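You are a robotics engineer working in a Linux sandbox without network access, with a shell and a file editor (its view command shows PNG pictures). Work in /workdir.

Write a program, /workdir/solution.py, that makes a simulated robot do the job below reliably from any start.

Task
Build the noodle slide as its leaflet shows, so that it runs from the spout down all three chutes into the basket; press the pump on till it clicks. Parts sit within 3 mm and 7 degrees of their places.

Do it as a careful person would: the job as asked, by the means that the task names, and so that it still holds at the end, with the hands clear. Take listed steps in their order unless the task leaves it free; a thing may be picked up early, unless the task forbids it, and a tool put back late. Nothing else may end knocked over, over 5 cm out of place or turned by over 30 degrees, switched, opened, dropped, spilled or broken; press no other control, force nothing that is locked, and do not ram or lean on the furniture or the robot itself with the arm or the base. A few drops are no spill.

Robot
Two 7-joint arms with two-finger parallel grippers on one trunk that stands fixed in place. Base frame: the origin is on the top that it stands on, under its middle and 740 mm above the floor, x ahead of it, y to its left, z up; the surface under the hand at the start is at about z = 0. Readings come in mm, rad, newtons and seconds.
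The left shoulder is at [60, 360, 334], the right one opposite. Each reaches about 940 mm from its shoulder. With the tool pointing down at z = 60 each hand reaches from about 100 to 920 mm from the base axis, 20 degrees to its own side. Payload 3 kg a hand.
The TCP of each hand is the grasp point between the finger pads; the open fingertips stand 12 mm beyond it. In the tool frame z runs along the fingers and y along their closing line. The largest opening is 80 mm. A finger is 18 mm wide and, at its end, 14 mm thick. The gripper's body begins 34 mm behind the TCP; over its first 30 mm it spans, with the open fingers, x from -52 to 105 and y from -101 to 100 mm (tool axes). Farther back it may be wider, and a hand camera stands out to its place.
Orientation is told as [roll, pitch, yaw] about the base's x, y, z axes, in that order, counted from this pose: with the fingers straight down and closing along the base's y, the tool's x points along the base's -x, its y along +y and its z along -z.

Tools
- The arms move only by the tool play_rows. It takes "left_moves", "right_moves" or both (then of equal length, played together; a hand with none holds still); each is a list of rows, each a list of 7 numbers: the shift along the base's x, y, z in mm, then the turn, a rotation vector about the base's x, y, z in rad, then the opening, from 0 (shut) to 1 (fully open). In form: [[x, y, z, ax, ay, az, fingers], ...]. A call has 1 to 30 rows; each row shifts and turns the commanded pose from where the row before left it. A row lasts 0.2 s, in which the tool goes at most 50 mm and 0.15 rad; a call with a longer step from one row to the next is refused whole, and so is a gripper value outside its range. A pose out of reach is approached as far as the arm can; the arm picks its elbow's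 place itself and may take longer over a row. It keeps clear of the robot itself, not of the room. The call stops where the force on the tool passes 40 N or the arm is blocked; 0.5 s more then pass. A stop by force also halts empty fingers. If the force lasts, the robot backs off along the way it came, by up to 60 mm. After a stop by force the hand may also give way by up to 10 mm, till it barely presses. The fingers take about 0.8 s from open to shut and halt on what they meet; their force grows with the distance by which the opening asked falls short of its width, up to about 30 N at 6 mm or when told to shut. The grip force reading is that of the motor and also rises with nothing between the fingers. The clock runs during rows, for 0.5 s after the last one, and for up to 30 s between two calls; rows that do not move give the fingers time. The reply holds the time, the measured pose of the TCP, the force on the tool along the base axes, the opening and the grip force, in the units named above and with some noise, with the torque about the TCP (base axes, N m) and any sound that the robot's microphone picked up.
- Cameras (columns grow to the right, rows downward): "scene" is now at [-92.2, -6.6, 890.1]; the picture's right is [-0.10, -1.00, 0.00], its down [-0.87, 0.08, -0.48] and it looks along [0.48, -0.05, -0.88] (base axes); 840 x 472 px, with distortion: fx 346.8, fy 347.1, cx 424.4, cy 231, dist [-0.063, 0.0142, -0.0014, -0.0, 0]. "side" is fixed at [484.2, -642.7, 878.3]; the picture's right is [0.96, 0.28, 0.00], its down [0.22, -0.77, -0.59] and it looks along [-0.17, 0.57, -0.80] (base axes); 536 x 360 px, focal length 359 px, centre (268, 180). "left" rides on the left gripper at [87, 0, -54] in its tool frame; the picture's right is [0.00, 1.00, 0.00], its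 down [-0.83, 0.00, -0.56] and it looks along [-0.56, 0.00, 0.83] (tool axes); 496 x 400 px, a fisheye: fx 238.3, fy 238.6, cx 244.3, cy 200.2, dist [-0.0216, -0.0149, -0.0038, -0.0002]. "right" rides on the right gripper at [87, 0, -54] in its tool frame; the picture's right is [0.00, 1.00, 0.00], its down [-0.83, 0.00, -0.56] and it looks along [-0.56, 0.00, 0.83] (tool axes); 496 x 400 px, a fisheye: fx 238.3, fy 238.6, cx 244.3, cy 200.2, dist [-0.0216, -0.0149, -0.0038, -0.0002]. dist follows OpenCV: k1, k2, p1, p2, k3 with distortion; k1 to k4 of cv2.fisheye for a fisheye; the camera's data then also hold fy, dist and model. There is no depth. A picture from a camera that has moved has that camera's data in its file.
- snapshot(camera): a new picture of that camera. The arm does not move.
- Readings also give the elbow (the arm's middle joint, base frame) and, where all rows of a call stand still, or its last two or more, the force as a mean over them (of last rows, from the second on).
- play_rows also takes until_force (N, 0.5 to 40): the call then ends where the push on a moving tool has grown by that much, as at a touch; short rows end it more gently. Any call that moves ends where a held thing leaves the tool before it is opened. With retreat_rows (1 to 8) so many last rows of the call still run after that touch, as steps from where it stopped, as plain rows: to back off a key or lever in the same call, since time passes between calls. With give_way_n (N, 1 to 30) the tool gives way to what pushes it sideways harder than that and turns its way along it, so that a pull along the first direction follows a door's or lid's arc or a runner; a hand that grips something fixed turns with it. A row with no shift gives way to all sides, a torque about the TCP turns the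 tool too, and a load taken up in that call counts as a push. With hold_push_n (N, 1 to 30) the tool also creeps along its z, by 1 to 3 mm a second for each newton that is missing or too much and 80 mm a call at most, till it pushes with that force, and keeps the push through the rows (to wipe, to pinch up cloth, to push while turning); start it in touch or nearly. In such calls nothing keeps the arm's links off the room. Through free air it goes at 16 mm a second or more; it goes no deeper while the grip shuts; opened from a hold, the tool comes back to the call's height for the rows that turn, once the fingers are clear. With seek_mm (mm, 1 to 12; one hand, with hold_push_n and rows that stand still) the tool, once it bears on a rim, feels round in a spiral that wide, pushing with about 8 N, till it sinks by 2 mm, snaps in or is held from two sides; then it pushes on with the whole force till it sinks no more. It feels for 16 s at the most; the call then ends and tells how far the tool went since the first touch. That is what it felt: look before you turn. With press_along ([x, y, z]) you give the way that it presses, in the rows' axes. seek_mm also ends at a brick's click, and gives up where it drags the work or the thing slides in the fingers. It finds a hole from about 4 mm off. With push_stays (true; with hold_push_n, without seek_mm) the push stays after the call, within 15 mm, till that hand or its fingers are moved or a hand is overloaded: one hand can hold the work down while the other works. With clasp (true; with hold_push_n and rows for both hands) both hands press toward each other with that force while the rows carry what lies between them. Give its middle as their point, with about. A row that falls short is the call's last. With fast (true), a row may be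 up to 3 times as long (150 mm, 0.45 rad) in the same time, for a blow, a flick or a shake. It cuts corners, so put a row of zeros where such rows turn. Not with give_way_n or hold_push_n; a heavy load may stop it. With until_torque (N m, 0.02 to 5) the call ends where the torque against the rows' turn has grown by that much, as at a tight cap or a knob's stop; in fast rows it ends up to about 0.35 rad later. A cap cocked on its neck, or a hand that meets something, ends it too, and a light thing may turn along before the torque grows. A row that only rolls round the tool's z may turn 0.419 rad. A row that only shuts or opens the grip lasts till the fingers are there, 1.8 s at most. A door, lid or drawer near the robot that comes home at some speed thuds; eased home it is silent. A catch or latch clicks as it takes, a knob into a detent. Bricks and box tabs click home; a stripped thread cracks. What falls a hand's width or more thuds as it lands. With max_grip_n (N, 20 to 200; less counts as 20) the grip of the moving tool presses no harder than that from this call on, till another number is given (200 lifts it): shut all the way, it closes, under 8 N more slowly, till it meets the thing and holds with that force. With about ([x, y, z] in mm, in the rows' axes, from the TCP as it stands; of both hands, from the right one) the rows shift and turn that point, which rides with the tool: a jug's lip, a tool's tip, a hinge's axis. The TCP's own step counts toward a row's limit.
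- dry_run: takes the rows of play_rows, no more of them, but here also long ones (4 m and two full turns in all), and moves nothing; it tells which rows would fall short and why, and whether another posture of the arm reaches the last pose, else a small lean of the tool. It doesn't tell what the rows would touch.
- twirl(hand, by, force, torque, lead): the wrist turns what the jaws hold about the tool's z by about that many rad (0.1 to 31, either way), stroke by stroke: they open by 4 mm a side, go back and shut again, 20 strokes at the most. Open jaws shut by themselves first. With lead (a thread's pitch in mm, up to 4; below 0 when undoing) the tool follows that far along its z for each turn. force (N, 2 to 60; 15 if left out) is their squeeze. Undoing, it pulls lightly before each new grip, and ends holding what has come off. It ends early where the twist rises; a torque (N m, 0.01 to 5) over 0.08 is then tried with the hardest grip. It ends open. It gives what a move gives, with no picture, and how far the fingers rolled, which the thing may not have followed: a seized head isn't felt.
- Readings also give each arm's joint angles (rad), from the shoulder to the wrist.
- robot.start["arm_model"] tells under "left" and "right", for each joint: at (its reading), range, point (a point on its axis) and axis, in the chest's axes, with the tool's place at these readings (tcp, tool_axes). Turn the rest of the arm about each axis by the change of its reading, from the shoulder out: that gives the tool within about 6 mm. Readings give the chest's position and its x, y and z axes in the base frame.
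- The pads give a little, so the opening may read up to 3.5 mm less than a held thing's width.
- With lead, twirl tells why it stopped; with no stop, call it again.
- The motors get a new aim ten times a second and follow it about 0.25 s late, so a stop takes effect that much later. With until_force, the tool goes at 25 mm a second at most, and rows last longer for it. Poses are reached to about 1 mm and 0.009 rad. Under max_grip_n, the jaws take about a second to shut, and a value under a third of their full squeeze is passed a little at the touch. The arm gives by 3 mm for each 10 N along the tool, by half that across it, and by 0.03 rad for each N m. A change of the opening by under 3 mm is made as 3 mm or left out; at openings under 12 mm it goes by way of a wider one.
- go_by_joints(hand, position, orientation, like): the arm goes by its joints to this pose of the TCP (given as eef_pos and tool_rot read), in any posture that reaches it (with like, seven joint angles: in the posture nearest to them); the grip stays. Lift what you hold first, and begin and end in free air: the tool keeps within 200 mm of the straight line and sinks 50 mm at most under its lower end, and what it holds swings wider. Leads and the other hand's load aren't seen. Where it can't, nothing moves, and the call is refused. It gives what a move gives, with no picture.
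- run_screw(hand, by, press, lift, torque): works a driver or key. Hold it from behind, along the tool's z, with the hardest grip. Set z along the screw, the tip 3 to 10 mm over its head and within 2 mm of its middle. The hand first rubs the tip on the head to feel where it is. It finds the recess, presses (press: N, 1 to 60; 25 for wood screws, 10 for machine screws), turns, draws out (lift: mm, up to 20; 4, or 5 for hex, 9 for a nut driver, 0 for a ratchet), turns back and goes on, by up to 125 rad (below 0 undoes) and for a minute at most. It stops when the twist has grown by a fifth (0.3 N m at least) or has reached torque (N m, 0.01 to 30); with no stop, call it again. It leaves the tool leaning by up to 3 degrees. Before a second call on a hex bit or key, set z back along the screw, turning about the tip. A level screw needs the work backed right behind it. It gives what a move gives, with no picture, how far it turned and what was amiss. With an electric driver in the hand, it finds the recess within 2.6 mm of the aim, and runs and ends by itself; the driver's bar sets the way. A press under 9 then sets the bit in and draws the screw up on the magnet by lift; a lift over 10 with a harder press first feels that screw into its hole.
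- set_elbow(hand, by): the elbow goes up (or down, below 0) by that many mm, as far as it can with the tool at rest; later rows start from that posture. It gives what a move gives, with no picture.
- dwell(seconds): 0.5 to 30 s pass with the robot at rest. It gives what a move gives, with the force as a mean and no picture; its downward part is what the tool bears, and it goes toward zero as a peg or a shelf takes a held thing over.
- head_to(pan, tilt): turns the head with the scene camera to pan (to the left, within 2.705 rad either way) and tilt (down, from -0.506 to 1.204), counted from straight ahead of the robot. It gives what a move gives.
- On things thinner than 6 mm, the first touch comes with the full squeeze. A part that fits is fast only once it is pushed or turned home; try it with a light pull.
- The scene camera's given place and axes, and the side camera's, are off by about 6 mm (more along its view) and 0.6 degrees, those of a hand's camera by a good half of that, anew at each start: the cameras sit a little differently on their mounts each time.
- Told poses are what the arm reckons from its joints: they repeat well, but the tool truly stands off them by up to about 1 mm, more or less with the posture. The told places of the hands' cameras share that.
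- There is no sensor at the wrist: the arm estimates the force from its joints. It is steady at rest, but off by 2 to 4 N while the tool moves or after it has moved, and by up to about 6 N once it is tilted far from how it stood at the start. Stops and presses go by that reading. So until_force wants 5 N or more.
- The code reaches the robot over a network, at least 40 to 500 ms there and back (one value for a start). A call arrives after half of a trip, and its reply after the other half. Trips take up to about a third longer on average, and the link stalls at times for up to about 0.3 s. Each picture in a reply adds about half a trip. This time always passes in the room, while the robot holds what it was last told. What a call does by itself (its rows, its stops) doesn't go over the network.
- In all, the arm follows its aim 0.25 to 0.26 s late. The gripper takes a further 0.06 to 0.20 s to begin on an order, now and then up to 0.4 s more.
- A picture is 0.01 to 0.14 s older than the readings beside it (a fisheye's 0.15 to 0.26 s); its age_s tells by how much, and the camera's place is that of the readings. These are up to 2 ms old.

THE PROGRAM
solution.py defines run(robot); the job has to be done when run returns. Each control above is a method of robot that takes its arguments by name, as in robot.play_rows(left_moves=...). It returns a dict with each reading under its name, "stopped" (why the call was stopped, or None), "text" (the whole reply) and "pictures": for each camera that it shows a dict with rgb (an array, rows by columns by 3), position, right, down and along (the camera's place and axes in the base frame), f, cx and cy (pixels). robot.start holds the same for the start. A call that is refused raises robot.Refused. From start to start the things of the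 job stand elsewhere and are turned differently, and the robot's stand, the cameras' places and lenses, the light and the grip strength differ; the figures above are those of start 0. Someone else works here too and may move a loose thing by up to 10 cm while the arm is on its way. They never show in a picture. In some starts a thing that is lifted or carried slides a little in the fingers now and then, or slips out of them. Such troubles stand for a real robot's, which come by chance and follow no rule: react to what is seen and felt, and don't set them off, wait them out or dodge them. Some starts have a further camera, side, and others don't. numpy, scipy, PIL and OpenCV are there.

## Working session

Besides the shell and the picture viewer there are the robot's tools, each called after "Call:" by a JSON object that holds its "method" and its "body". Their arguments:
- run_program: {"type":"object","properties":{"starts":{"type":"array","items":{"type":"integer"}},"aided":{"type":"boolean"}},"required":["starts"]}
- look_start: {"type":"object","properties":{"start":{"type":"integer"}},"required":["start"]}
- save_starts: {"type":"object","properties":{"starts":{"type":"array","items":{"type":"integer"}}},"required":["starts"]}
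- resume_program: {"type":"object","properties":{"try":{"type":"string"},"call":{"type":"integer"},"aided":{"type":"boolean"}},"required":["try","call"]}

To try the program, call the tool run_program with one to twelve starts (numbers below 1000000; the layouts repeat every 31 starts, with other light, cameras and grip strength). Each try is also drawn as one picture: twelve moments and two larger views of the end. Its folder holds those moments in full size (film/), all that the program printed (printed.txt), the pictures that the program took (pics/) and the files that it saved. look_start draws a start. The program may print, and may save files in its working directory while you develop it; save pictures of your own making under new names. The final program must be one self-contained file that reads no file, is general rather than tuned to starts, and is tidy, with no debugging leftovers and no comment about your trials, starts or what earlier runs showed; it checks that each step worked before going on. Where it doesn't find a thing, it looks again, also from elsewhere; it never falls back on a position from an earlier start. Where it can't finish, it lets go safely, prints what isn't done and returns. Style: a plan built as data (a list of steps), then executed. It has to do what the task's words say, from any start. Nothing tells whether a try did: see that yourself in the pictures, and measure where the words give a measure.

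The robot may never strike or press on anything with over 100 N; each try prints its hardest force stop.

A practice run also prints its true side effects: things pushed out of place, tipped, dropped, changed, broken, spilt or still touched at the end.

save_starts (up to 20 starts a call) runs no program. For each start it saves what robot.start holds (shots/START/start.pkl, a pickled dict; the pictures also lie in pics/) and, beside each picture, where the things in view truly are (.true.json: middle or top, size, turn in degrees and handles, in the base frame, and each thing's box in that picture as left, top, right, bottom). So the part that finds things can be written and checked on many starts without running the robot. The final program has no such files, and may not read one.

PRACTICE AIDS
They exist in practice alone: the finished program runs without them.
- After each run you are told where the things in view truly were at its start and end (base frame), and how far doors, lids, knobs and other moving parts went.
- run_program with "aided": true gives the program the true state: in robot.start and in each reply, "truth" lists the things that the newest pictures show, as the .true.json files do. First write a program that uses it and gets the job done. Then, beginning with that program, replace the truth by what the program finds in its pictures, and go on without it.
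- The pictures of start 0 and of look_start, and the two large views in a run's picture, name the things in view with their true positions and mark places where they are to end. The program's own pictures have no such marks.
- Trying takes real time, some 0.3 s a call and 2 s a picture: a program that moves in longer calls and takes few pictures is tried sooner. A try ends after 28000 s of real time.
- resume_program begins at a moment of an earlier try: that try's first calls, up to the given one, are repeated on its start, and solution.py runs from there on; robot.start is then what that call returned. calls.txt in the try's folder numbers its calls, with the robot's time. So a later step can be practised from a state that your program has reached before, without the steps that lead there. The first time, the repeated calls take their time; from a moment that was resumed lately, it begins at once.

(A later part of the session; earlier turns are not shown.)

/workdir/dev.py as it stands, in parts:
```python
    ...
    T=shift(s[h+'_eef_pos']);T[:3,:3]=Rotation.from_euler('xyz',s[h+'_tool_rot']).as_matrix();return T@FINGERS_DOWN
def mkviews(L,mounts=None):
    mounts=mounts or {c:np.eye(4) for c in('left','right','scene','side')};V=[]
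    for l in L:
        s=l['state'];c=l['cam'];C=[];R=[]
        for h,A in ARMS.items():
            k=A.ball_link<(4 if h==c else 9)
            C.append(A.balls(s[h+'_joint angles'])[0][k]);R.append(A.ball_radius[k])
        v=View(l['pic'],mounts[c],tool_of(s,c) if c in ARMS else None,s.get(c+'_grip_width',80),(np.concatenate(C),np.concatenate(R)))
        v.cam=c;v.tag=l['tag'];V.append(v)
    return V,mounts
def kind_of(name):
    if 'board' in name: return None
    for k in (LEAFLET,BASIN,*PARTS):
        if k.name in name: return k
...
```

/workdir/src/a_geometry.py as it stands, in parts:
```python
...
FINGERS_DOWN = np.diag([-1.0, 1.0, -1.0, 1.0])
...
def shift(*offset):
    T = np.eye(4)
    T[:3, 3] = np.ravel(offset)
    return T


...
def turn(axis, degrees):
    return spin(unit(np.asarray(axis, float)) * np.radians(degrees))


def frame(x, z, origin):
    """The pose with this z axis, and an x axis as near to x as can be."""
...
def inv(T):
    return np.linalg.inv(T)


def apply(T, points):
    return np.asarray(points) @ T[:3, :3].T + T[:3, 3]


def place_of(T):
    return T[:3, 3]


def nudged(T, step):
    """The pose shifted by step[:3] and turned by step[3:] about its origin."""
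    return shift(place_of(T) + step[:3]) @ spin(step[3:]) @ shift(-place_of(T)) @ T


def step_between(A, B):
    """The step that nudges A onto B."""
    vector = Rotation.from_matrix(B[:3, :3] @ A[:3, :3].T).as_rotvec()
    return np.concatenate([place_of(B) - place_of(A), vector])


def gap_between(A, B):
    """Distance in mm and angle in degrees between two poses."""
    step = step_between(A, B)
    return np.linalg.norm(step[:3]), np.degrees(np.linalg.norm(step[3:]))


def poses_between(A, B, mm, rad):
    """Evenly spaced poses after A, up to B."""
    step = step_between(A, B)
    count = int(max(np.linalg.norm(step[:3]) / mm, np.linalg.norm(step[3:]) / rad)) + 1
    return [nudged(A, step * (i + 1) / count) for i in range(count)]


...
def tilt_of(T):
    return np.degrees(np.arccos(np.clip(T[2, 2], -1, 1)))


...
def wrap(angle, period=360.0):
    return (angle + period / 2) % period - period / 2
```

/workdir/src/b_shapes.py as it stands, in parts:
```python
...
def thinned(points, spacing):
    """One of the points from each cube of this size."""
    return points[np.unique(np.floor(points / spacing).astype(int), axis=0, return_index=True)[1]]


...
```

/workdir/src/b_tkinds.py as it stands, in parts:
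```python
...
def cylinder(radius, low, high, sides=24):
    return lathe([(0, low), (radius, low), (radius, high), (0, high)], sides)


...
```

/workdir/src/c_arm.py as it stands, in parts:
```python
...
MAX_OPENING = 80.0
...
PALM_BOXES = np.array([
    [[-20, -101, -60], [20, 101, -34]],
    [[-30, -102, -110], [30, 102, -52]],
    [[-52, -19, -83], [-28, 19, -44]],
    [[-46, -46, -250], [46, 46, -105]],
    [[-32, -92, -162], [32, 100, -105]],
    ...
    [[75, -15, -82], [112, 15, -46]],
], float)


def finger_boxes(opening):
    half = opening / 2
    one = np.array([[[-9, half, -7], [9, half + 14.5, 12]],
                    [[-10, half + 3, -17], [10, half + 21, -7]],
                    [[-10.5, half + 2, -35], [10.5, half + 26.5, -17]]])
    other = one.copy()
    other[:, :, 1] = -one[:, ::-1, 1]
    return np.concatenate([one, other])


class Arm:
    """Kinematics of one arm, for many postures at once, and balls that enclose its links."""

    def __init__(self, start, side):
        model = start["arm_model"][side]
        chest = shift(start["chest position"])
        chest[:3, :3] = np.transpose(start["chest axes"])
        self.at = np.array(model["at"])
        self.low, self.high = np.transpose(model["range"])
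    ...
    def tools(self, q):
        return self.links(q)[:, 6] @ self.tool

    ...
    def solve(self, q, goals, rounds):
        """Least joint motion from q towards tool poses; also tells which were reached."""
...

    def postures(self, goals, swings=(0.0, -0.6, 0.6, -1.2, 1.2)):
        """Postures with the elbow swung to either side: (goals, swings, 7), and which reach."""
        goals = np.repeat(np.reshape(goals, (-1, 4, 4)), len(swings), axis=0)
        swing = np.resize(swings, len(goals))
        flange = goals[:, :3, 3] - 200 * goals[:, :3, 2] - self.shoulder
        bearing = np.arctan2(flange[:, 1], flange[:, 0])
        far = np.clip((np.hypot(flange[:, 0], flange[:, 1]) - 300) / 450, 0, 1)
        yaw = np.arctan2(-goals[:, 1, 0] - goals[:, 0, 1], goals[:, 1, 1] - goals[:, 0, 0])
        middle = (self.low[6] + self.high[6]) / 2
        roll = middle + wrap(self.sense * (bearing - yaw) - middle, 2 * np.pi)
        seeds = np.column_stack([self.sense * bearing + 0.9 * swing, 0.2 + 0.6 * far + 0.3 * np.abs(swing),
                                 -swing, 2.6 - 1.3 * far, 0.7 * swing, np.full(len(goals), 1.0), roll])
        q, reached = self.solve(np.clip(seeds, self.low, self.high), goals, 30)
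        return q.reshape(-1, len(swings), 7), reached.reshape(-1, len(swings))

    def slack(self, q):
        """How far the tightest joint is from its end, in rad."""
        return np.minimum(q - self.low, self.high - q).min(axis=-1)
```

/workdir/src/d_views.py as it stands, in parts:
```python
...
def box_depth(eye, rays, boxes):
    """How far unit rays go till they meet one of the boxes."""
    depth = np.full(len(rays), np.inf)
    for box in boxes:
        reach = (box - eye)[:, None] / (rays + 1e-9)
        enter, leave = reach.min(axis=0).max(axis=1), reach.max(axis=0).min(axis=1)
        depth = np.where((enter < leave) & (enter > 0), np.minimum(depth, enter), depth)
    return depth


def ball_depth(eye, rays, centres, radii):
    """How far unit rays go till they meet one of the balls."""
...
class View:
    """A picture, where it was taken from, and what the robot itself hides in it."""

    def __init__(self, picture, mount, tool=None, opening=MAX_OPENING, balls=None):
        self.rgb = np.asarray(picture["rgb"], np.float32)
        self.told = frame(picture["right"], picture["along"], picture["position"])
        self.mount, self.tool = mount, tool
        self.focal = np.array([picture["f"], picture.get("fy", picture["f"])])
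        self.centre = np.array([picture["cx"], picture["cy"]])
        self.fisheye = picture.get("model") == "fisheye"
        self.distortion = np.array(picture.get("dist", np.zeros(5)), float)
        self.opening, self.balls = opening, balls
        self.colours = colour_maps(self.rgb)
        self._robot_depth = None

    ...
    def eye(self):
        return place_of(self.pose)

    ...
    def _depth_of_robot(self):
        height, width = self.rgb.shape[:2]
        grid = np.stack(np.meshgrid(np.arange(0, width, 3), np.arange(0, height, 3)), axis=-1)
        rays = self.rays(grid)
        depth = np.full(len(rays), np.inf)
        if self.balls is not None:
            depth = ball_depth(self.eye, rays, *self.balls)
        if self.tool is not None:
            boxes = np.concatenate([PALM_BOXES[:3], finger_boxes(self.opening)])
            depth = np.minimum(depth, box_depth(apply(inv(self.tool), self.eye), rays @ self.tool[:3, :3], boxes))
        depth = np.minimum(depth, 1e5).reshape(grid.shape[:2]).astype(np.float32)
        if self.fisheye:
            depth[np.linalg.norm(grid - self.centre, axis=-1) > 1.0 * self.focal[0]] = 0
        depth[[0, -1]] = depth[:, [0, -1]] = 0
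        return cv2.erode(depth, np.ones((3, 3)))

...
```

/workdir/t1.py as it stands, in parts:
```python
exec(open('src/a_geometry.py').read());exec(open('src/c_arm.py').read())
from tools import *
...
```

```bash
cd /workdir; cat > src/g_rig.py <<'EOF'


# ---------------------------------------------------------------------------
# The robot's controls
# ---------------------------------------------------------------------------

SIDE = {"left": 1, "right": -1}
OTHER = {"left": "right", "right": "left"}


class Trouble(Exception):
    """Something did not go as planned."""


class Rig:
    """The robot, in terms of poses and views."""

    def __init__(self, robot):
        self.robot, self.state = robot, dict(robot.start)
        self.arms = {hand: Arm(robot.start, hand) for hand in SIDE}
        self.mounts = {camera: np.eye(4) for camera in ("scene", *SIDE)}
        self.asked = dict.fromkeys(SIDE, MAX_OPENING)

    def call(self, control, **arguments):
        try:
            reply = getattr(self.robot, control)(**arguments)
        except self.robot.Refused as refusal:
            raise Trouble(f"{control} was refused: {refusal}") from None
        if control not in ("dry_run", "snapshot"):
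            self.state.update(reply)
        return reply

    def tool(self, hand):
        pose = shift(self.state[f"{hand}_eef_pos"])
        pose[:3, :3] = Rotation.from_euler("xyz", self.state[f"{hand}_tool_rot"]).as_matrix()
        return pose @ FINGERS_DOWN

    def posture(self, hand):
        return np.array(self.state[f"{hand}_joint angles"])

    def width(self, hand):
        return self.state[f"{hand}_grip_width"]

    def rows(self, hand, poses):
        fingers = min(1.0, self.asked[hand] / MAX_OPENING)
        return [[*step_between(a, b).tolist(), fingers] for a, b in zip([self.tool(hand), *poses], poses)]

    def play(self, hand, poses, **options):
        """Goes through the poses, one to a row. Returns the last reply."""
        rows = self.rows(hand, poses)
        for first in range(0, len(rows), 30):
            reply = self.call("play_rows", **{f"{hand}_moves": rows[first:first + 30]}, **options)
            if reply["stopped"]:
                break
        return reply

    def slide(self, hand, goal, mm=30.0, **options):
        """Goes straight to a pose, by so many mm a row. Returns why it stopped short, or None."""
        return self.play(hand, poses_between(self.tool(hand), goal, mm, mm / 300) + [goal], **options)["stopped"]

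    def can_slide(self, hand, *goals):
        poses = [self.tool(hand)]
        for goal in goals:
            poses += poses_between(poses[-1], goal, 45, 0.14)
        reply = self.call("dry_run", **{f"{hand}_moves": self.rows(hand, poses[1:31])})
        return not any("fall short" in key for key in reply)

    def fingers(self, hand, opening, **options):
        self.asked[hand] = opening
        self.play(hand, [self.tool(hand)] * 2, **options)

    def jump(self, hand, goal, posture):
        angles = Rotation.from_matrix((goal @ FINGERS_DOWN)[:3, :3]).as_euler("xyz")
        self.call("go_by_joints", hand=hand, position=place_of(goal).tolist(), orientation=angles.tolist(),
                  like=posture.tolist())

    def look(self, camera):
        picture = self.call("snapshot", camera=camera)["pictures"][camera]
        hands, balls = [], []
        for hand, arm in self.arms.items():
            boxes = hand_boxes(self.width(hand))
            hands.append((self.tool(hand), np.delete(boxes, CAMERA_BOXES, axis=0) if hand == camera else boxes))
            seen = arm.ball_link < (4 if hand == camera else 7)
            balls.append(np.column_stack([arm.balls(self.posture(hand))[0], arm.ball_radius])[seen])
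        return View(picture, self.mounts[camera], hands, np.concatenate(balls))
EOF
python - <<'EOF'
s=open('src/c_arm.py').read()
a=s.index("def finger_boxes");b=s.index("class Arm")
s=s[:a]+'''CAMERA_BOXES = [5, 6]
FINGER_BOXES = np.array([
    [[-9, 0, -7], [9, 14.5, 12]],
    [[-10, 3, -17], [10, 21, -7]],
    [[-10.5, 4, -35], [10.5, 26.5, -17]],
], float)
PAD_MIDDLE = 3.0


def hand_boxes(opening):
    one = FINGER_BOXES + Y * opening / 2
    other = one.copy()
    other[:, :, 1] = -one[:, ::-1, 1]
    return np.concatenate([PALM_BOXES, one, other])


def box_corners(boxes):
    return np.concatenate([list(itertools.product(*box.T)) for box in boxes])


@functools.cache
def hand_skin(opening):
    """Points on the hand's faces."""
    points = []
    for low, high in hand_boxes(opening):
        grid = np.array(list(itertools.product(*(np.linspace(a, b, int((b - a) / 8) + 2) for a, b in zip(low, high)))))
        points.append(grid[((grid == low) | (grid == high)).any(axis=1)])
    return np.concatenate(points)


def box_gap(points, boxes, far, radii=0.0):
    """The least gap between points (or balls) and boxes, up to far."""
    if np.isscalar(radii):
        points = points[((points > boxes.min(axis=(0, 1)) - far) & (points < boxes.max(axis=(0, 1)) + far)).all(axis=1)]
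    outside = np.maximum(np.maximum(boxes[:, :1] - points, points - boxes[:, 1:]), 0)
    return (np.sqrt(np.einsum("bpk,bpk->bp", outside, outside)) - radii).min(initial=far)


'''+s[b:]
s=s.replace("], float)\n\n\nCAMERA_BOXES","], float)\nCAMERA_BOXES")
s=s.replace('''    def postures(self''','''    def follow(self, q, poses):
        """The postures in which the arm goes through the poses, or None where it can't."""
        postures = []
        for pose in poses:
            (q,), (reached,) = self.solve(q, pose, 5)
            if not reached or self.slack(q) < 0.03:
                return None
            postures.append(q)
        return np.array(postures)

    def postures(self''')
open('src/c_arm.py','w').write(s)
s=open('src/d_views.py').read()
s=s.replace("def __init__(self, picture, mount, tool=None, opening=MAX_OPENING, balls=None):","def __init__(self, picture, mount, hands, balls):")
s=s.replace("        self.mount, self.tool = mount, tool\n","        self.mount, self.hands, self.balls = mount, hands, balls\n").replace("        self.opening, self.balls = opening, balls\n","")
a=s.index("        depth = np.full(len(rays), np.inf)\n        if self.balls");b=s.index("        depth = np.minimum(depth, 1e5)")
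s=s[:a]+'''        depth = ball_depth(self.eye, rays, self.balls[:, :3], self.balls[:, 3])
        for tool, boxes in self.hands:
            depth = np.minimum(depth, box_depth(apply(inv(tool), self.eye), rays @ tool[:3, :3], boxes))
'''+s[b:]
s=s.replace("np.arange(0, width, 3), np.arange(0, height, 3)","np.arange(0, width, 3), np.arange(0, height, 3)")
open('src/d_views.py','w').write(s)
s=open('dev.py').read()
a=s.index("def mkviews");b=s.index("def kind_of")
s=s[:a]+'''class Fake:
    Refused=KeyError
    def __init__(s): s.start=_S
    def snapshot(s,camera): return {'pictures':{camera:s.pic}}
def mkviews(L,mounts=None):
    rig=Rig(Fake());V=[]
    if mounts: rig.mounts=mounts
    for l in L:
        rig.state=l['state'];rig.robot.pic=l['pic'];v=rig.look(l['cam']);v.cam=l['cam'];v.tag=l['tag'];v.tool=rig.tool(v.cam) if v.cam in SIDE else None;V.append(v)
    return V,rig.mounts
'''+s[b:]
open('dev.py','w').write(s)
EOF
cat > src/h_room.py <<'EOF'


# ---------------------------------------------------------------------------
# Free space, and paths through it
# ---------------------------------------------------------------------------

FLOOR = 9.0             # just above the boards that the parts lie on
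FAR = 25.0              # gaps count up to here
TIGHT, ROOMY = 1.5, 16.0
HEAD_STAND = np.concatenate([thinned(cylinder(55, z, z + 1).reshape(-1, 3), 5) for z in range(0, 900, 15)])


@dataclass(eq=False)
class Stance:
    """An arm's hand, its pose, joint angles and opening, and the points of what it holds (in the tool frame)."""
    hand: str
    tool: np.ndarray
    q: np.ndarray
    opening: float = MAX_OPENING
    load: np.ndarray = field(default_factory=lambda: np.zeros((0, 3)))


class Room:
    """What one arm has to keep clear of: the things, the table, the other arm, and all beyond the workplace."""

    def __init__(self, rig, hand, things, bounds, other):
        self.hand, self.arm, self.bounds = hand, rig.arms[hand], bounds
        far_arm = rig.arms[other.hand]
        self.far_balls, self.far_radii = far_arm.balls(other.q)[0], far_arm.ball_radius
        far_hand = apply(other.tool, np.concatenate([hand_skin(round(other.opening)), other.load]))
        self.points = np.concatenate([HEAD_STAND, far_hand, *(thing.skin for thing in things)])
        self.tree = cKDTree(self.points, balanced_tree=False)
        self.near = self.arm.ball_link <= 1

    def hand_gap(self, tool, opening):
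        """The hand's gap to everything but the arms' links and the table."""
        axes, place = tool[:3, :3], place_of(tool)
        boxes = hand_boxes(opening)
        corners = apply(tool, box_corners(boxes[:1]))
        near = (self.points[:, 2] > place[2] - 130) & (np.abs(self.points[:, :2] - corners.mean(axis=0)[:2]) < 240).all(axis=1)
        return box_gap((self.points[near] - place) @ axes, boxes, FAR)

    def link_gap(self, q, tools, opening):
        """The least gap of the links to anything, and of the hand to the links, over many postures."""
        balls, radii = self.arm.balls(q), self.arm.ball_radius
        moving = self.arm.ball_link > 1
        centres, sizes = balls[:, moving], radii[moving]
        gaps = [(self.tree.query(centres, distance_upper_bound=100)[0] - sizes).min(),
                (centres[..., 2] - sizes).min(),
                (centres[..., :2] - sizes[:, None] - self.bounds[0]).min(),
                (self.bounds[1] - centres[..., :2] - sizes[:, None]).min(),
                (np.linalg.norm(centres[:, :, None] - self.far_balls, axis=3) - sizes[:, None] - self.far_radii).min() - 10]
        for tool, own in zip(tools, balls):
            others = apply(inv(tool), np.concatenate([own[self.near], self.far_balls]))
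            gaps.append(box_gap(others, hand_boxes(opening), FAR, np.concatenate([radii[self.near], self.far_radii]) + 10))
        return min(gaps)

    def is_clear(self, stance, tools, margin):
        """Whether the hand and its load keep a margin at all these poses."""
        corners = box_corners(hand_boxes(stance.opening))
        for tool in tools:
            extent, load = apply(tool, corners), apply(tool, stance.load)
            if (extent[:, 2].min() < FLOOR + margin - TIGHT or load[:, 2].min(initial=np.inf) < FLOOR + margin
                    or (extent[:, :2] < self.bounds[0]).any() or (extent[:, :2] > self.bounds[1]).any()
                    or self.hand_gap(tool, stance.opening) < margin
                    or self.tree.query(load, distance_upper_bound=margin)[0].min(initial=np.inf) < margin):
                return False
        return True

    def postures(self, tool, opening, like=None):
        """Good joint angles for a tool pose, best first, as (cost, angles)."""
        (options,), (reached,) = self.arm.postures(tool)
        found = []
        for q in options[reached]:
            cost = 12 * max(0.0, 0.35 - self.arm.slack(q)) + 0.7 * abs(q[2]) + 0.3 * abs(q[4])
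            if self.arm.slack(q) > 0.06 and self.link_gap(q, [tool], opening) > 5:
                found.append((cost + (0 if like is None else 0.3 * np.abs(q - like).sum()), q))
        return sorted(found, key=lambda entry: entry[0])

    def path(self, start, goal, q):
        """Up, across and down to a tool pose: the poses on the way and the stance at the end, or None."""
        for lift in (0, 30, 70, 120, 180, 250):
            height = min(start.tool[2, 3], goal[2, 3]) + lift
            heights = [max(height, start.tool[2, 3]), max(height, goal[2, 3])]
            up, over = (shift(0, 0, z - pose[2, 3]) @ pose for z, pose in zip(heights, (start.tool, goal)))
            rise, sink = poses_between(start.tool, up, 35, 1), poses_between(over, goal, 35, 1)
            rising, sinking = self.arm.follow(start.q, rise), self.arm.follow(q, [*sink[::-1], over])
            if rising is None or sinking is None:
                continue
            arc = self.arm.tools(np.linspace(rising[-1], sinking[-1], 8))
            arc = [nudged(pose, step_between(arc[0], up) * (1 - t) + step_between(arc[-1], over) * t)
                   for pose, t in zip(arc, np.linspace(0, 1, 8))]
            across = evenly([up, *arc[1:-1], over])
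            ends = [pose for pose in across if min(gap_between(pose, end)[0] for end in (start.tool, goal)) < 15]
            if not (self.is_clear(start, [pose for pose in across if not any(pose is end for end in ends)], ROOMY)
                    and self.is_clear(start, rise + ends + sink, TIGHT)):
                continue
            poses = rise + across + sink
            postures = self.arm.follow(start.q, poses)
            if postures is not None and self.link_gap(postures[::2], poses[::2], start.opening) > 3:
                return poses, Stance(start.hand, goal, postures[-1], start.opening, start.load)
        return None


def evenly(poses, mm=35.0, rad=0.12):
    """Poses a row apart along the line through the given ones."""
    steps = [step_between(a, b) for a, b in zip(poses, poses[1:])]
    rows = np.cumsum([0] + [max(np.linalg.norm(s[:3]) / mm, np.linalg.norm(s[3:]) / rad, 1e-6) for s in steps])
    places = np.interp(np.linspace(0, rows[-1], int(rows[-1]) + 2)[1:-1], rows, np.arange(len(poses)))
    return [nudged(poses[int(t)], steps[int(t)] * (t % 1)) for t in places] + [poses[-1]]
EOF
cat > src/i_plan.py <<'EOF'


# ---------------------------------------------------------------------------
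# Choosing grasps, hand-overs and ways
# ---------------------------------------------------------------------------

STAND_OFF = 70.0        # the hand looks at a part from this far before it takes it
LIFT = 55.0
HOVER = PEG_LENGTH + 24.0
LEEWAY = 14.0           # the fingers open by this much more than a part's width


@dataclass(eq=False)
class Grasp:
    tool: np.ndarray        # in the part's frame
    width: float
    cost: float

    @property
    def lean(self):
        return tilt_of(self.tool @ FINGERS_DOWN)


def backed(tool, distance):
    return tool @ shift(0, 0, -distance)


def raised(pose, height):
    return shift(0, 0, height) @ pose


def grasps_of(kind, pose):
    """All grasps of a part, with some closing level however it lies."""
    level = np.degrees(np.arctan2(pose[2, 1], pose[2, 0])) if tilt_of(pose) > 8 else 0.0
    found = []
    for grip in kind.grips:
        bearings = level + np.arange(0, 360, 15) if grip.all_round else [0]
        pitches = {wrap(sign * pitch) for pitch in grip.pitches for sign in (1, -1)}
        flips = (0,) if grip.all_round and not grip.pose[:2, 3].any() else (0, 180)
        for pitch, flip in itertools.product(pitches, flips):
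            tool = grip.pose @ turn(Y, pitch) @ turn(Z, flip) @ FINGERS_DOWN @ shift(0, 0, -PAD_MIDDLE)
            found += [Grasp(turn(Z, bearing) @ tool, grip.width, grip.cost) for bearing in bearings]
    return found


def load_of(kind, grasp):
    return apply(inv(grasp.tool), thinned(kind.mesh.skin, 5))


def fits_round(kind, grasp):
    """Whether the fingers can come down on the part and shut without meeting it elsewhere."""
    skin = apply(inv(grasp.tool), kind.mesh.skin)
    return (box_gap(skin, hand_boxes(grasp.width + 4), FAR) > 0.3
            and all(box_gap(skin + Z * d, hand_boxes(grasp.width + LEEWAY), FAR) > 2 for d in (0, 15, 30)))


@dataclass
class Pick:
    hand: str
    grasp: Grasp
    q: np.ndarray           # at the stand-off


@dataclass
class HandOver:
    meeting: np.ndarray     # the part's pose
    giver_q: np.ndarray
    taker: Pick


@dataclass
class Delivery:
    seat: np.ndarray
    q: np.ndarray


class Planner:
    """Finds how a part can get from where it is to one of its seats."""

    def __init__(self, shop, part, seats):
        self.shop, self.part, self.kind, self.seats = shop, part, part.kind, seats
        self.rooms = {hand: shop.room(hand, without=part, other=shop.resting(OTHER[hand])) for hand in SIDE}
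        self.seatings = functools.cache(self._seatings)
        self.final_grasps = [g for g in grasps_of(self.kind, np.eye(4)) if g.lean < 33]

    def picks(self, hand):
        """Ways to take the part where it lies, roughly the best first, as (cost, pick, stance once lifted)."""
        room, pose, options = self.rooms[hand], self.part.pose, []
        for grasp in grasps_of(self.kind, pose):
            tool = pose @ grasp.tool
            tilt, slant = tilt_of(tool @ FINGERS_DOWN), np.degrees(np.arcsin(abs(tool[2, 1])))
            lowest = apply(tool, box_corners(hand_boxes(grasp.width + LEEWAY)))[:, 2].min() if tilt < 50 else -np.inf
            short = max(0.0, FLOOR + 0.5 - lowest) / abs(tool[2, 2] - 1e-9)
            if short < 7.5:
                cost = grasp.cost + tilt / 15 + slant / 20 + short / 5 + (grasp.lean / 15 if grasp.lean < 33 else 0)
                options.append((cost, Grasp(backed(grasp.tool, short), grasp.width, grasp.cost)))
        for cost, grasp in sorted(options, key=lambda entry: entry[0]):
            tool, opening = pose @ grasp.tool, grasp.width + LEEWAY
            if any(gap < 4 and angle < 12 for gap, angle in (gap_between(tool, bad) for bad in self.shop.failed[hand])):
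                continue
            gap = room.hand_gap(tool, opening)
            way = [backed(tool, d) for d in (15, 30, 50, STAND_OFF)] + [raised(tool, z) for z in (20, 40, LIFT)]
            if gap < 2 or not fits_round(self.kind, grasp) or any(room.hand_gap(t, opening) < 2 for t in way):
                continue
            for strain, q in room.postures(tool, opening)[:1]:
                before, after = room.arm.follow(q, way[1:4]), room.arm.follow(q, way[5:])
                if before is not None and after is not None:
                    lifted = Stance(hand, way[-1], after[-1], grasp.width, load_of(self.kind, grasp))
                    yield cost + strain + max(0.0, 12 - gap) / 3, Pick(hand, grasp, before[-1]), lifted

    def _seatings(self, hand, grasp):
        """The seats at which this hand can set the part down and let go, as (cost, seat, angles at the hover)."""
        room, found = self.rooms[hand], []
        for seat in self.seats if grasp.lean < 36 else ():
            tool, opening = seat @ grasp.tool, grasp.width + LEEWAY
            gap = min(room.hand_gap(raised(tool, z), opening) for z in (0, 20, 45, STAND_OFF))
            for strain, q in room.postures(raised(tool, HOVER), opening)[:1] if gap > 3 else ():
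                if all(room.arm.follow(q, [raised(tool, z)]) is not None for z in (-5, STAND_OFF + 15)):
                    found.append((strain + max(0.0, 14 - gap) / 3, seat, q))
        return found

    def delivery(self, stance, grasp):
        """How the holding hand gets the part to a seat, as (cost, delivery), or None."""
        options = [(cost + 0.25 * np.abs(q - stance.q).max(), seat, q) for cost, seat, q in self.seatings(stance.hand, grasp)]
        for cost, seat, q in sorted(options, key=lambda entry: entry[0]):
            way = self.rooms[stance.hand].path(stance, raised(seat @ grasp.tool, HOVER), q)
            if way and self.rooms[stance.hand].arm.follow(way[1].q, [seat @ grasp.tool]) is not None:
                return cost, Delivery(seat, q)
        return None

    def takers(self, giver, grasp, last):
        """Grasps by which the other hand can take the part from this one, best first."""
        skin = apply(grasp.tool, hand_skin(round(grasp.width)))
        leaving = np.concatenate([apply(backed(grasp.tool, d), hand_skin(round(grasp.width + LEEWAY))) for d in (0, 25)])
        options = []
        for other in self.final_grasps if last else grasps_of(self.kind, np.eye(4)):
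            apart = np.degrees(np.arccos(np.clip(other.tool[:3, 2] @ grasp.tool[:3, 2], -1, 1)))
            if apart > 65:
                options.append((other.cost + (other.lean / 8 if last else 0) + max(0, 100 - apart) / 20, other))
        found = []
        for cost, other in sorted(options, key=lambda entry: entry[0]):
            gap = box_gap(apply(inv(other.tool), leaving), hand_boxes(other.width), FAR)
            for d in (0, 20, 45) if gap > 3 else ():
                gap = min(gap, box_gap(apply(inv(backed(other.tool, d)), skin), hand_boxes(other.width + LEEWAY), FAR))
            if gap > 3 and fits_round(self.kind, other):
                seatings = self.seatings(OTHER[giver], other) if last else [(0,)]
                if seatings:
                    found.append((cost + max(0.0, 10 - gap) / 2 + min(s[0] for s in seatings), other))
            if len(found) == 8:
                break
        return [other for _, other in sorted(found, key=lambda entry: entry[0])]

    def meetings(self, giver, grasp, other):
        """Poses of the part at which both hands can hold it, best first, with both arms' angles."""
        arms, side = self.shop.rig.arms, SIDE[giver]
        ahead, back = grasp.tool[:3, 2], other.tool[:3, 2]
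        middle = np.clip(self.shop.basin.middle[1], -100, 100)
        poses = []
        for share, swing in itertools.product((0.0, 0.5, 1.0), (0, -30, 30, -60, 60)):
            up = -(back + share * ahead) if np.linalg.norm(back + ahead) > 0.5 else np.cross(grasp.tool[:3, 1], ahead) * (1 if share else -1)
            turned = turn(Z, swing - 90 * side) @ inv(frame(ahead - back, up, [0, 0, 0])) @ shift(-place_of(grasp.tool))
            poses += [shift(x, middle + y * side, z) @ turned
                      for x, y, z in itertools.product((300, 400), (-170, 0, 170), (230, 330))]
        poses = np.array(poses)
        costs, angles = poses[:, 2, 3] / 200, []
        for hand, tool in ((giver, grasp.tool), (OTHER[giver], other.tool)):
            q, reached = arms[hand].postures(poses @ tool, (0.0, -0.8, 0.8))
            strain = np.where(reached, 12 * np.maximum(0, 0.45 - arms[hand].slack(q)) + 0.5 * np.abs(q[..., 2]), np.inf)
            costs = costs + strain.min(axis=1)
            angles.append(q[np.arange(len(q)), strain.argmin(axis=1)])
        return [(poses[k], angles[0][k], angles[1][k]) for k in np.argsort(costs) if costs[k] < 7]

    def hand_over(self, stance, grasp, more=0):
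        """How the holding hand passes the part on, so that it gets to a seat with so many more hand-overs."""
        giver, taker = stance.hand, OTHER[stance.hand]
        for other in self.takers(giver, grasp, more == 0)[:3]:
            tried = 0
            for meeting, giver_q, taker_q in self.meetings(giver, grasp, other)[:60]:
                giving, taking = meeting @ grasp.tool, meeting @ other.tool
                held = Stance(giver, giving, giver_q, grasp.width, stance.load)
                room = self.shop.room(taker, without=self.part, other=Stance(giver, giving, giver_q, grasp.width))
                if (room.link_gap(taker_q, [taking], other.width) < 10 or not self.rooms[giver].is_clear(held, [giving], FAR - 1)
                        or not self.rooms[taker].is_clear(Stance(taker, taking, taker_q), [taking], FAR - 1)):
                    continue
                coming = room.arm.follow(taker_q, [backed(taking, d) for d in (35, STAND_OFF, STAND_OFF + 40)])
                way = coming is not None and self.rooms[giver].path(stance, giving, giver_q)
                if way and self.rooms[giver].arm.follow(way[1].q, [backed(giving, d) for d in (35, STAND_OFF)]) is not None:
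                    taken = Stance(taker, taking, taker_q, other.width, load_of(self.kind, other))
                    if self.hand_over(taken, other, more - 1) if more else self.delivery(taken, other):
                        return HandOver(meeting, giver_q, Pick(taker, other, coming[1]))
                tried += 1
                if tried == 5:
                    break
        return None

    def onward(self, stance, grasp):
        """What the holding hand is to do next: a delivery or a hand-over."""
        direct = self.delivery(stance, grasp)
        return direct[1] if direct else self.hand_over(stance, grasp) or self.hand_over(stance, grasp, 1)

    def best_pick(self, hands, like=None):
        """The best way to take the part that leads on to a seat; one near the tool pose like is preferred."""
        def extra(pick):
            return 0 if like is None else gap_between(self.part.pose @ pick.grasp.tool, like)[1] / 10

        picks = sorted((entry for hand in hands for entry in itertools.islice(self.picks(hand), 60)),
                       key=lambda entry: entry[0] + extra(entry[1]))
        direct = [(cost + extra(pick) + min(s[0] for s in seatings), pick, lifted) for cost, pick, lifted in picks
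                  if (seatings := self.seatings(pick.hand, pick.grasp))]
        for _, pick, lifted in sorted(direct, key=lambda entry: entry[0])[:12]:
            if self.delivery(lifted, pick.grasp):
                return pick
        for more, count in ((0, 40), (1, 6)):
            for _, pick, lifted in picks[:count]:
                if self.hand_over(lifted, pick.grasp, more):
                    return pick
        return None
EOF
```

```text
(no output)
```

```bash
cd /workdir && ls -la . src && wc -l src/*.py && cat src/a_geometry.py src/b_shapes.py
```

```text
.:
total 148
drwxr-xr-x  8 agent agent  4096 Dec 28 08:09 .
drwxr-xr-x 22 root  root   4096 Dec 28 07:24 ..
-rw-r--r--  1 agent agent  1229 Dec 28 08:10 dev.py
-rw-r--r--  1 agent agent   167 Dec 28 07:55 exp1.py
-rw-r--r--  1 agent agent  2752 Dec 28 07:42 exp2.py
-rw-r--r--  1 agent agent  2108 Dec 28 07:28 explib.py
-rw-r--r--  1 agent agent  2106 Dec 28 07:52 mounts.pkl
drwxr-xr-x  2 agent agent  4096 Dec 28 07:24 pics
-rw-r--r--  1 agent agent 32711 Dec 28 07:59 ref.pkl
drwxr-xr-x 15 agent agent  4096 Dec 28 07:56 runs
-rw-r--r--  1 agent agent  7457 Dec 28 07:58 shapes_dev.py
drwxr-xr-x 33 agent agent  4096 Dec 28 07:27 shots
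-rw-r--r--  1 agent agent 11912 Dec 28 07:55 solution.py
drwxr-xr-x  2 agent agent  4096 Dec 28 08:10 src
drwxr-xr-x  3 agent agent  4096 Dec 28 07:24 start0
-rw-r--r--  1 agent agent   689 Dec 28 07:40 t1.py
-rw-r--r--  1 agent agent   459 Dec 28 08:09 t10.py
-rw-r--r--  1 agent agent   283 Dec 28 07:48 t2.py
-rw-r--r--  1 agent agent  1011 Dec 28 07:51 t3.py
-rw-r--r--  1 agent agent   377 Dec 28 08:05 t4.py
-rw-r--r--  1 agent agent  2887 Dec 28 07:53 t5.py
-rw-r--r--  1 agent agent  1040 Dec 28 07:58 t6.py
-rw-r--r--  1 agent agent  1408 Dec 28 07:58 t7.py
-rw-r--r--  1 agent agent  1881 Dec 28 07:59 t8.py
-rw-r--r--  1 agent agent  1551 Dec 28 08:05 t9.py
drwxr-xr-x  2 agent agent  4096 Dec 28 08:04 tmp
-rw-r--r--  1 agent agent  2450 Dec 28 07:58 tools.py

src:
total 88
drwxr-xr-x 2 agent agent  4096 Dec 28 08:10 .
drwxr-xr-x 8 agent agent  4096 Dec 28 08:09 ..
-rw-r--r-- 1 agent agent  2509 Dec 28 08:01 a_geometry.py
-rw-r--r-- 1 agent agent  6084 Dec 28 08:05 b_shapes.py
-rw-r--r-- 1 agent agent  5331 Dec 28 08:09 b_tkinds.py
-rw-r--r-- 1 agent agent  7803 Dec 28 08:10 c_arm.py
-rw-r--r-- 1 agent agent  1767 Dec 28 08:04 d_colours.py
-rw-r--r-- 1 agent agent  4531 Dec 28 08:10 d_views.py
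-rw-r--r-- 1 agent agent  7410 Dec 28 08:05 e_fit.py
-rw-r--r-- 1 agent agent  7448 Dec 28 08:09 f_find.py
-rw-r--r-- 1 agent agent  3559 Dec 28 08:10 g_rig.py
-rw-r--r-- 1 agent agent  6326 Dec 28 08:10 h_room.py
-rw-r--r-- 1 agent agent 11611 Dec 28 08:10 i_plan.py
   98 src/a_geometry.py
  108 src/b_shapes.py
  105 src/b_tkinds.py
  166 src/c_arm.py
   34 src/d_colours.py
   96 src/d_views.py
  148 src/e_fit.py
  142 src/f_find.py
   85 src/g_rig.py
  110 src/h_room.py
  217 src/i_plan.py
 1309 total
import functools
import itertools
from dataclasses import dataclass, field

import cv2
import numpy as np
from scipy import ndimage
from scipy.spatial import cKDTree
from scipy.spatial.transform import Rotation

# ---------------------------------------------------------------------------
# Geometry. Lengths are in mm; a pose is a 4 x 4 matrix.
# ---------------------------------------------------------------------------

X, Y, Z = np.eye(3)
FINGERS_DOWN = np.diag([-1.0, 1.0, -1.0, 1.0])


def unit(v):
    return v / (np.linalg.norm(v, axis=-1, keepdims=True) + 1e-12)


def shift(*offset):
    T = np.eye(4)
    T[:3, 3] = np.ravel(offset)
    return T


def spin(vector):
    """The pose that turns by a rotation vector."""
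    T = np.eye(4)
    T[:3, :3] = cv2.Rodrigues(np.array(vector, float))[0]
    return T


def turn(axis, degrees):
    return spin(unit(np.asarray(axis, float)) * np.radians(degrees))


def frame(x, z, origin):
    """The pose with this z axis, and an x axis as near to x as can be."""
    z = unit(np.asarray(z, float))
    y = unit(np.cross(z, x))
    T = shift(origin)
    T[:3, :3] = np.column_stack([np.cross(y, z), y, z])
    return T


def inv(T):
    return np.linalg.inv(T)


def apply(T, points):
    return np.asarray(points) @ T[:3, :3].T + T[:3, 3]


def place_of(T):
    return T[:3, 3]


def nudged(T, step):
    """The pose shifted by step[:3] and turned by step[3:] about its origin."""
    return shift(place_of(T) + step[:3]) @ spin(step[3:]) @ shift(-place_of(T)) @ T


def step_between(A, B):
    """The step that nudges A onto B."""
    vector = Rotation.from_matrix(B[:3, :3] @ A[:3, :3].T).as_rotvec()
    return np.concatenate([place_of(B) - place_of(A), vector])


def gap_between(A, B):
    """Distance in mm and angle in degrees between two poses."""
    step = step_between(A, B)
    return np.linalg.norm(step[:3]), np.degrees(np.linalg.norm(step[3:]))


def poses_between(A, B, mm, rad):
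    """Evenly spaced poses after A, up to B."""
    step = step_between(A, B)
    count = int(max(np.linalg.norm(step[:3]) / mm, np.linalg.norm(step[3:]) / rad)) + 1
    return [nudged(A, step * (i + 1) / count) for i in range(count)]


def yaw_of(T):
    return np.degrees(np.arctan2(T[1, 0] - T[0, 1], T[0, 0] + T[1, 1]))


def tilt_of(T):
    return np.degrees(np.arccos(np.clip(T[2, 2], -1, 1)))


def upright(x, y, z, yaw):
    return shift(x, y, z) @ turn(Z, yaw)


def wrap(angle, period=360.0):
    return (angle + period / 2) % period - period / 2


# ---------------------------------------------------------------------------
# Shapes of the parts. Each has its origin in the middle of its foot, z up.
# ---------------------------------------------------------------------------

PEG_HALF, PEG_LENGTH = 6.0, 14.0
COLOURS = ("green", "blue", "red", "yellow", "dark", "straw", "white", "pale", "any")


class Mesh:
    """Coloured sheets of quads, with samples along their edges (to fit) and on their faces (to collide)."""

    def __init__(self, *sheets, spacing=2.5):
        triangles, edges, colours, skin = [], [], [], {}
        for colour, grid in sheets:
            a, b, c, d = grid[:-1, :-1], grid[:-1, 1:], grid[1:, 1:], grid[1:, :-1]
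            normals = unit(np.cross(c - a, d - b))
            triangles += [np.stack(t, axis=2).reshape(-1, 3, 3) for t in ((a, b, c), (a, c, d))]
            rings = np.concatenate([normals[:1], normals, normals[-1:]])
            closed = np.allclose(grid[:, 0], grid[:, -1])
            ends = (normals[:, -1:], normals[:, :1]) if closed else (normals[:, :1], normals[:, -1:])
            columns = np.concatenate([ends[0], normals, ends[1]], axis=1)
            last = -1 if closed else None
            edges += [np.stack([grid[:, :-1], grid[:, 1:], rings[:-1], rings[1:]], axis=2).reshape(-1, 4, 3),
                      np.stack([grid[:-1], grid[1:], columns[:, :-1], columns[:, 1:]], axis=2)[:, :last].reshape(-1, 4, 3)]
            colours += [COLOURS.index(colour)] * (len(edges[-1]) + len(edges[-2]))
            for quad in np.stack([a, b, c, d], axis=2).reshape(-1, 4, 3):
                sides = np.linalg.norm(quad - np.roll(quad, -1, axis=0), axis=1)
                s, t = (np.linspace(0, 1, int(max(sides[i], sides[i + 2]) / spacing) + 2) for i in (0, 1))
                s, t = s[:, None, None], t[None, :, None]
                patch = (1 - t) * ((1 - s) * quad[0] + s * quad[1]) + t * ((1 - s) * quad[3] + s * quad[2])
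                skin.setdefault(colour, []).append(patch.reshape(-1, 3))
        triangles = np.concatenate(triangles)
        normals = np.cross(triangles[:, 1] - triangles[:, 0], triangles[:, 2] - triangles[:, 0])
        solid = np.linalg.norm(normals, axis=1) > 1e-6
        self.triangles, self.normals = triangles[solid], unit(normals[solid])
        self._sample_edges(np.concatenate(edges), np.array(colours), spacing)
        self.patches = {colour: thinned(np.concatenate(points), spacing) for colour, points in skin.items()}
        self.skin = np.concatenate(list(self.patches.values()))
        self.corners = np.unique(self.triangles.reshape(-1, 3).round(3), axis=0)
        self.middle = (self.corners.min(axis=0) + self.corners.max(axis=0)) / 2
        self.radius = np.linalg.norm(self.corners - self.middle, axis=1).max()

    def _sample_edges(self, edges, colours, spacing):
        length = np.linalg.norm(edges[:, 1] - edges[:, 0], axis=1)
        bend = np.sum(edges[:, 2] * edges[:, 3], axis=1)
        keep = (length > 0.1) & (bend < 0.9999)
        edges, length, bend, colours = edges[keep], length[keep], bend[keep], colours[keep]
        count = np.maximum(np.round(length / spacing), 1).astype(int)
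        index = np.repeat(np.arange(len(edges)), count)
        along = np.concatenate([(np.arange(n) + 0.5) / n for n in count])[:, None]
        self.edge_points = edges[index, 0] * (1 - along) + edges[index, 1] * along
        self.edge_spans = ((edges[:, 1] - edges[:, 0]) / count[:, None])[index]
        self.edge_faces = edges[index, 2:]
        self.edge_sharp = bend[index] < 0.8
        self.edge_colours = colours[index]

    def depth(self, eye, rays):
        """How far unit rays from the eye go till they meet the mesh (inf where they miss)."""
        corners = self.triangles - eye
        offsets = np.sum(corners[:, 0] * self.normals, axis=1)
        facing = offsets < 0
        corners, offsets, normals = corners[facing], offsets[facing], self.normals[facing]
        sides = np.cross(corners, np.roll(corners, -1, axis=1)).astype(np.float32)
        single = rays.astype(np.float32)
        ray, face = np.nonzero((single @ sides[:, 0].T <= 0) & (single @ sides[:, 1].T <= 0)
                               & (single @ sides[:, 2].T <= 0))
        depth = np.full(len(rays), np.inf)
        np.minimum.at(depth, ray, np.abs(offsets[face] / (np.sum(rays[ray] * normals[face], axis=1) - 1e-9)))
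        return depth


def thinned(points, spacing):
    """One of the points from each cube of this size."""
    return points[np.unique(np.floor(points / spacing).astype(int), axis=0, return_index=True)[1]]


def lathe(profile, sides=24, sweep=(0, 360)):
    """A profile of (radius, height), listed with the solid on its left, turned about z."""
    radius, height = np.transpose(profile)[:, :, None]
    angle = np.radians(np.linspace(*sweep, sides + 1))
    return np.stack(np.broadcast_arrays(radius * np.cos(angle), radius * np.sin(angle), height), axis=2)


def square(profile):
    """Like lathe, with a square section; the profile gives half widths."""
    return lathe([(r * np.sqrt(2), z) for r, z in profile], 4, (45, 405))


def tray(half_x, half_y, profile):
    """Like lathe, drawn out to a rectangle with round corners."""
    quarters = [lathe(profile, 3, (90 * k, 90 * k + 90)) + [sx * half_x, sy * half_y, 0]
                for k, (sx, sy) in enumerate([(1, 1), (-1, 1), (-1, -1), (1, -1)])]
    return np.concatenate(quarters + [quarters[0][:, :1]], axis=1)


def peg(z, half=PEG_HALF, length=PEG_LENGTH):
    return square([(half, z), (half, z + length - 1.5), (half - 1.5, z + length), (0, z + length)])


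def trough(start, end, outer, inner):
    """The lower half of a pipe that runs along x."""
    angle = np.radians(np.linspace(180, 360, 13))
    arc = np.column_stack([np.zeros(13), np.cos(angle), np.sin(angle)])
    section = np.concatenate([arc * outer, arc[::-1] * inner, arc[:1] * outer])
    core = np.concatenate([arc, arc[::-1], arc[:1]]) * (outer + inner) / 2
    return np.stack([core + X * start, section + X * start, section + X * end, core + X * end])
```

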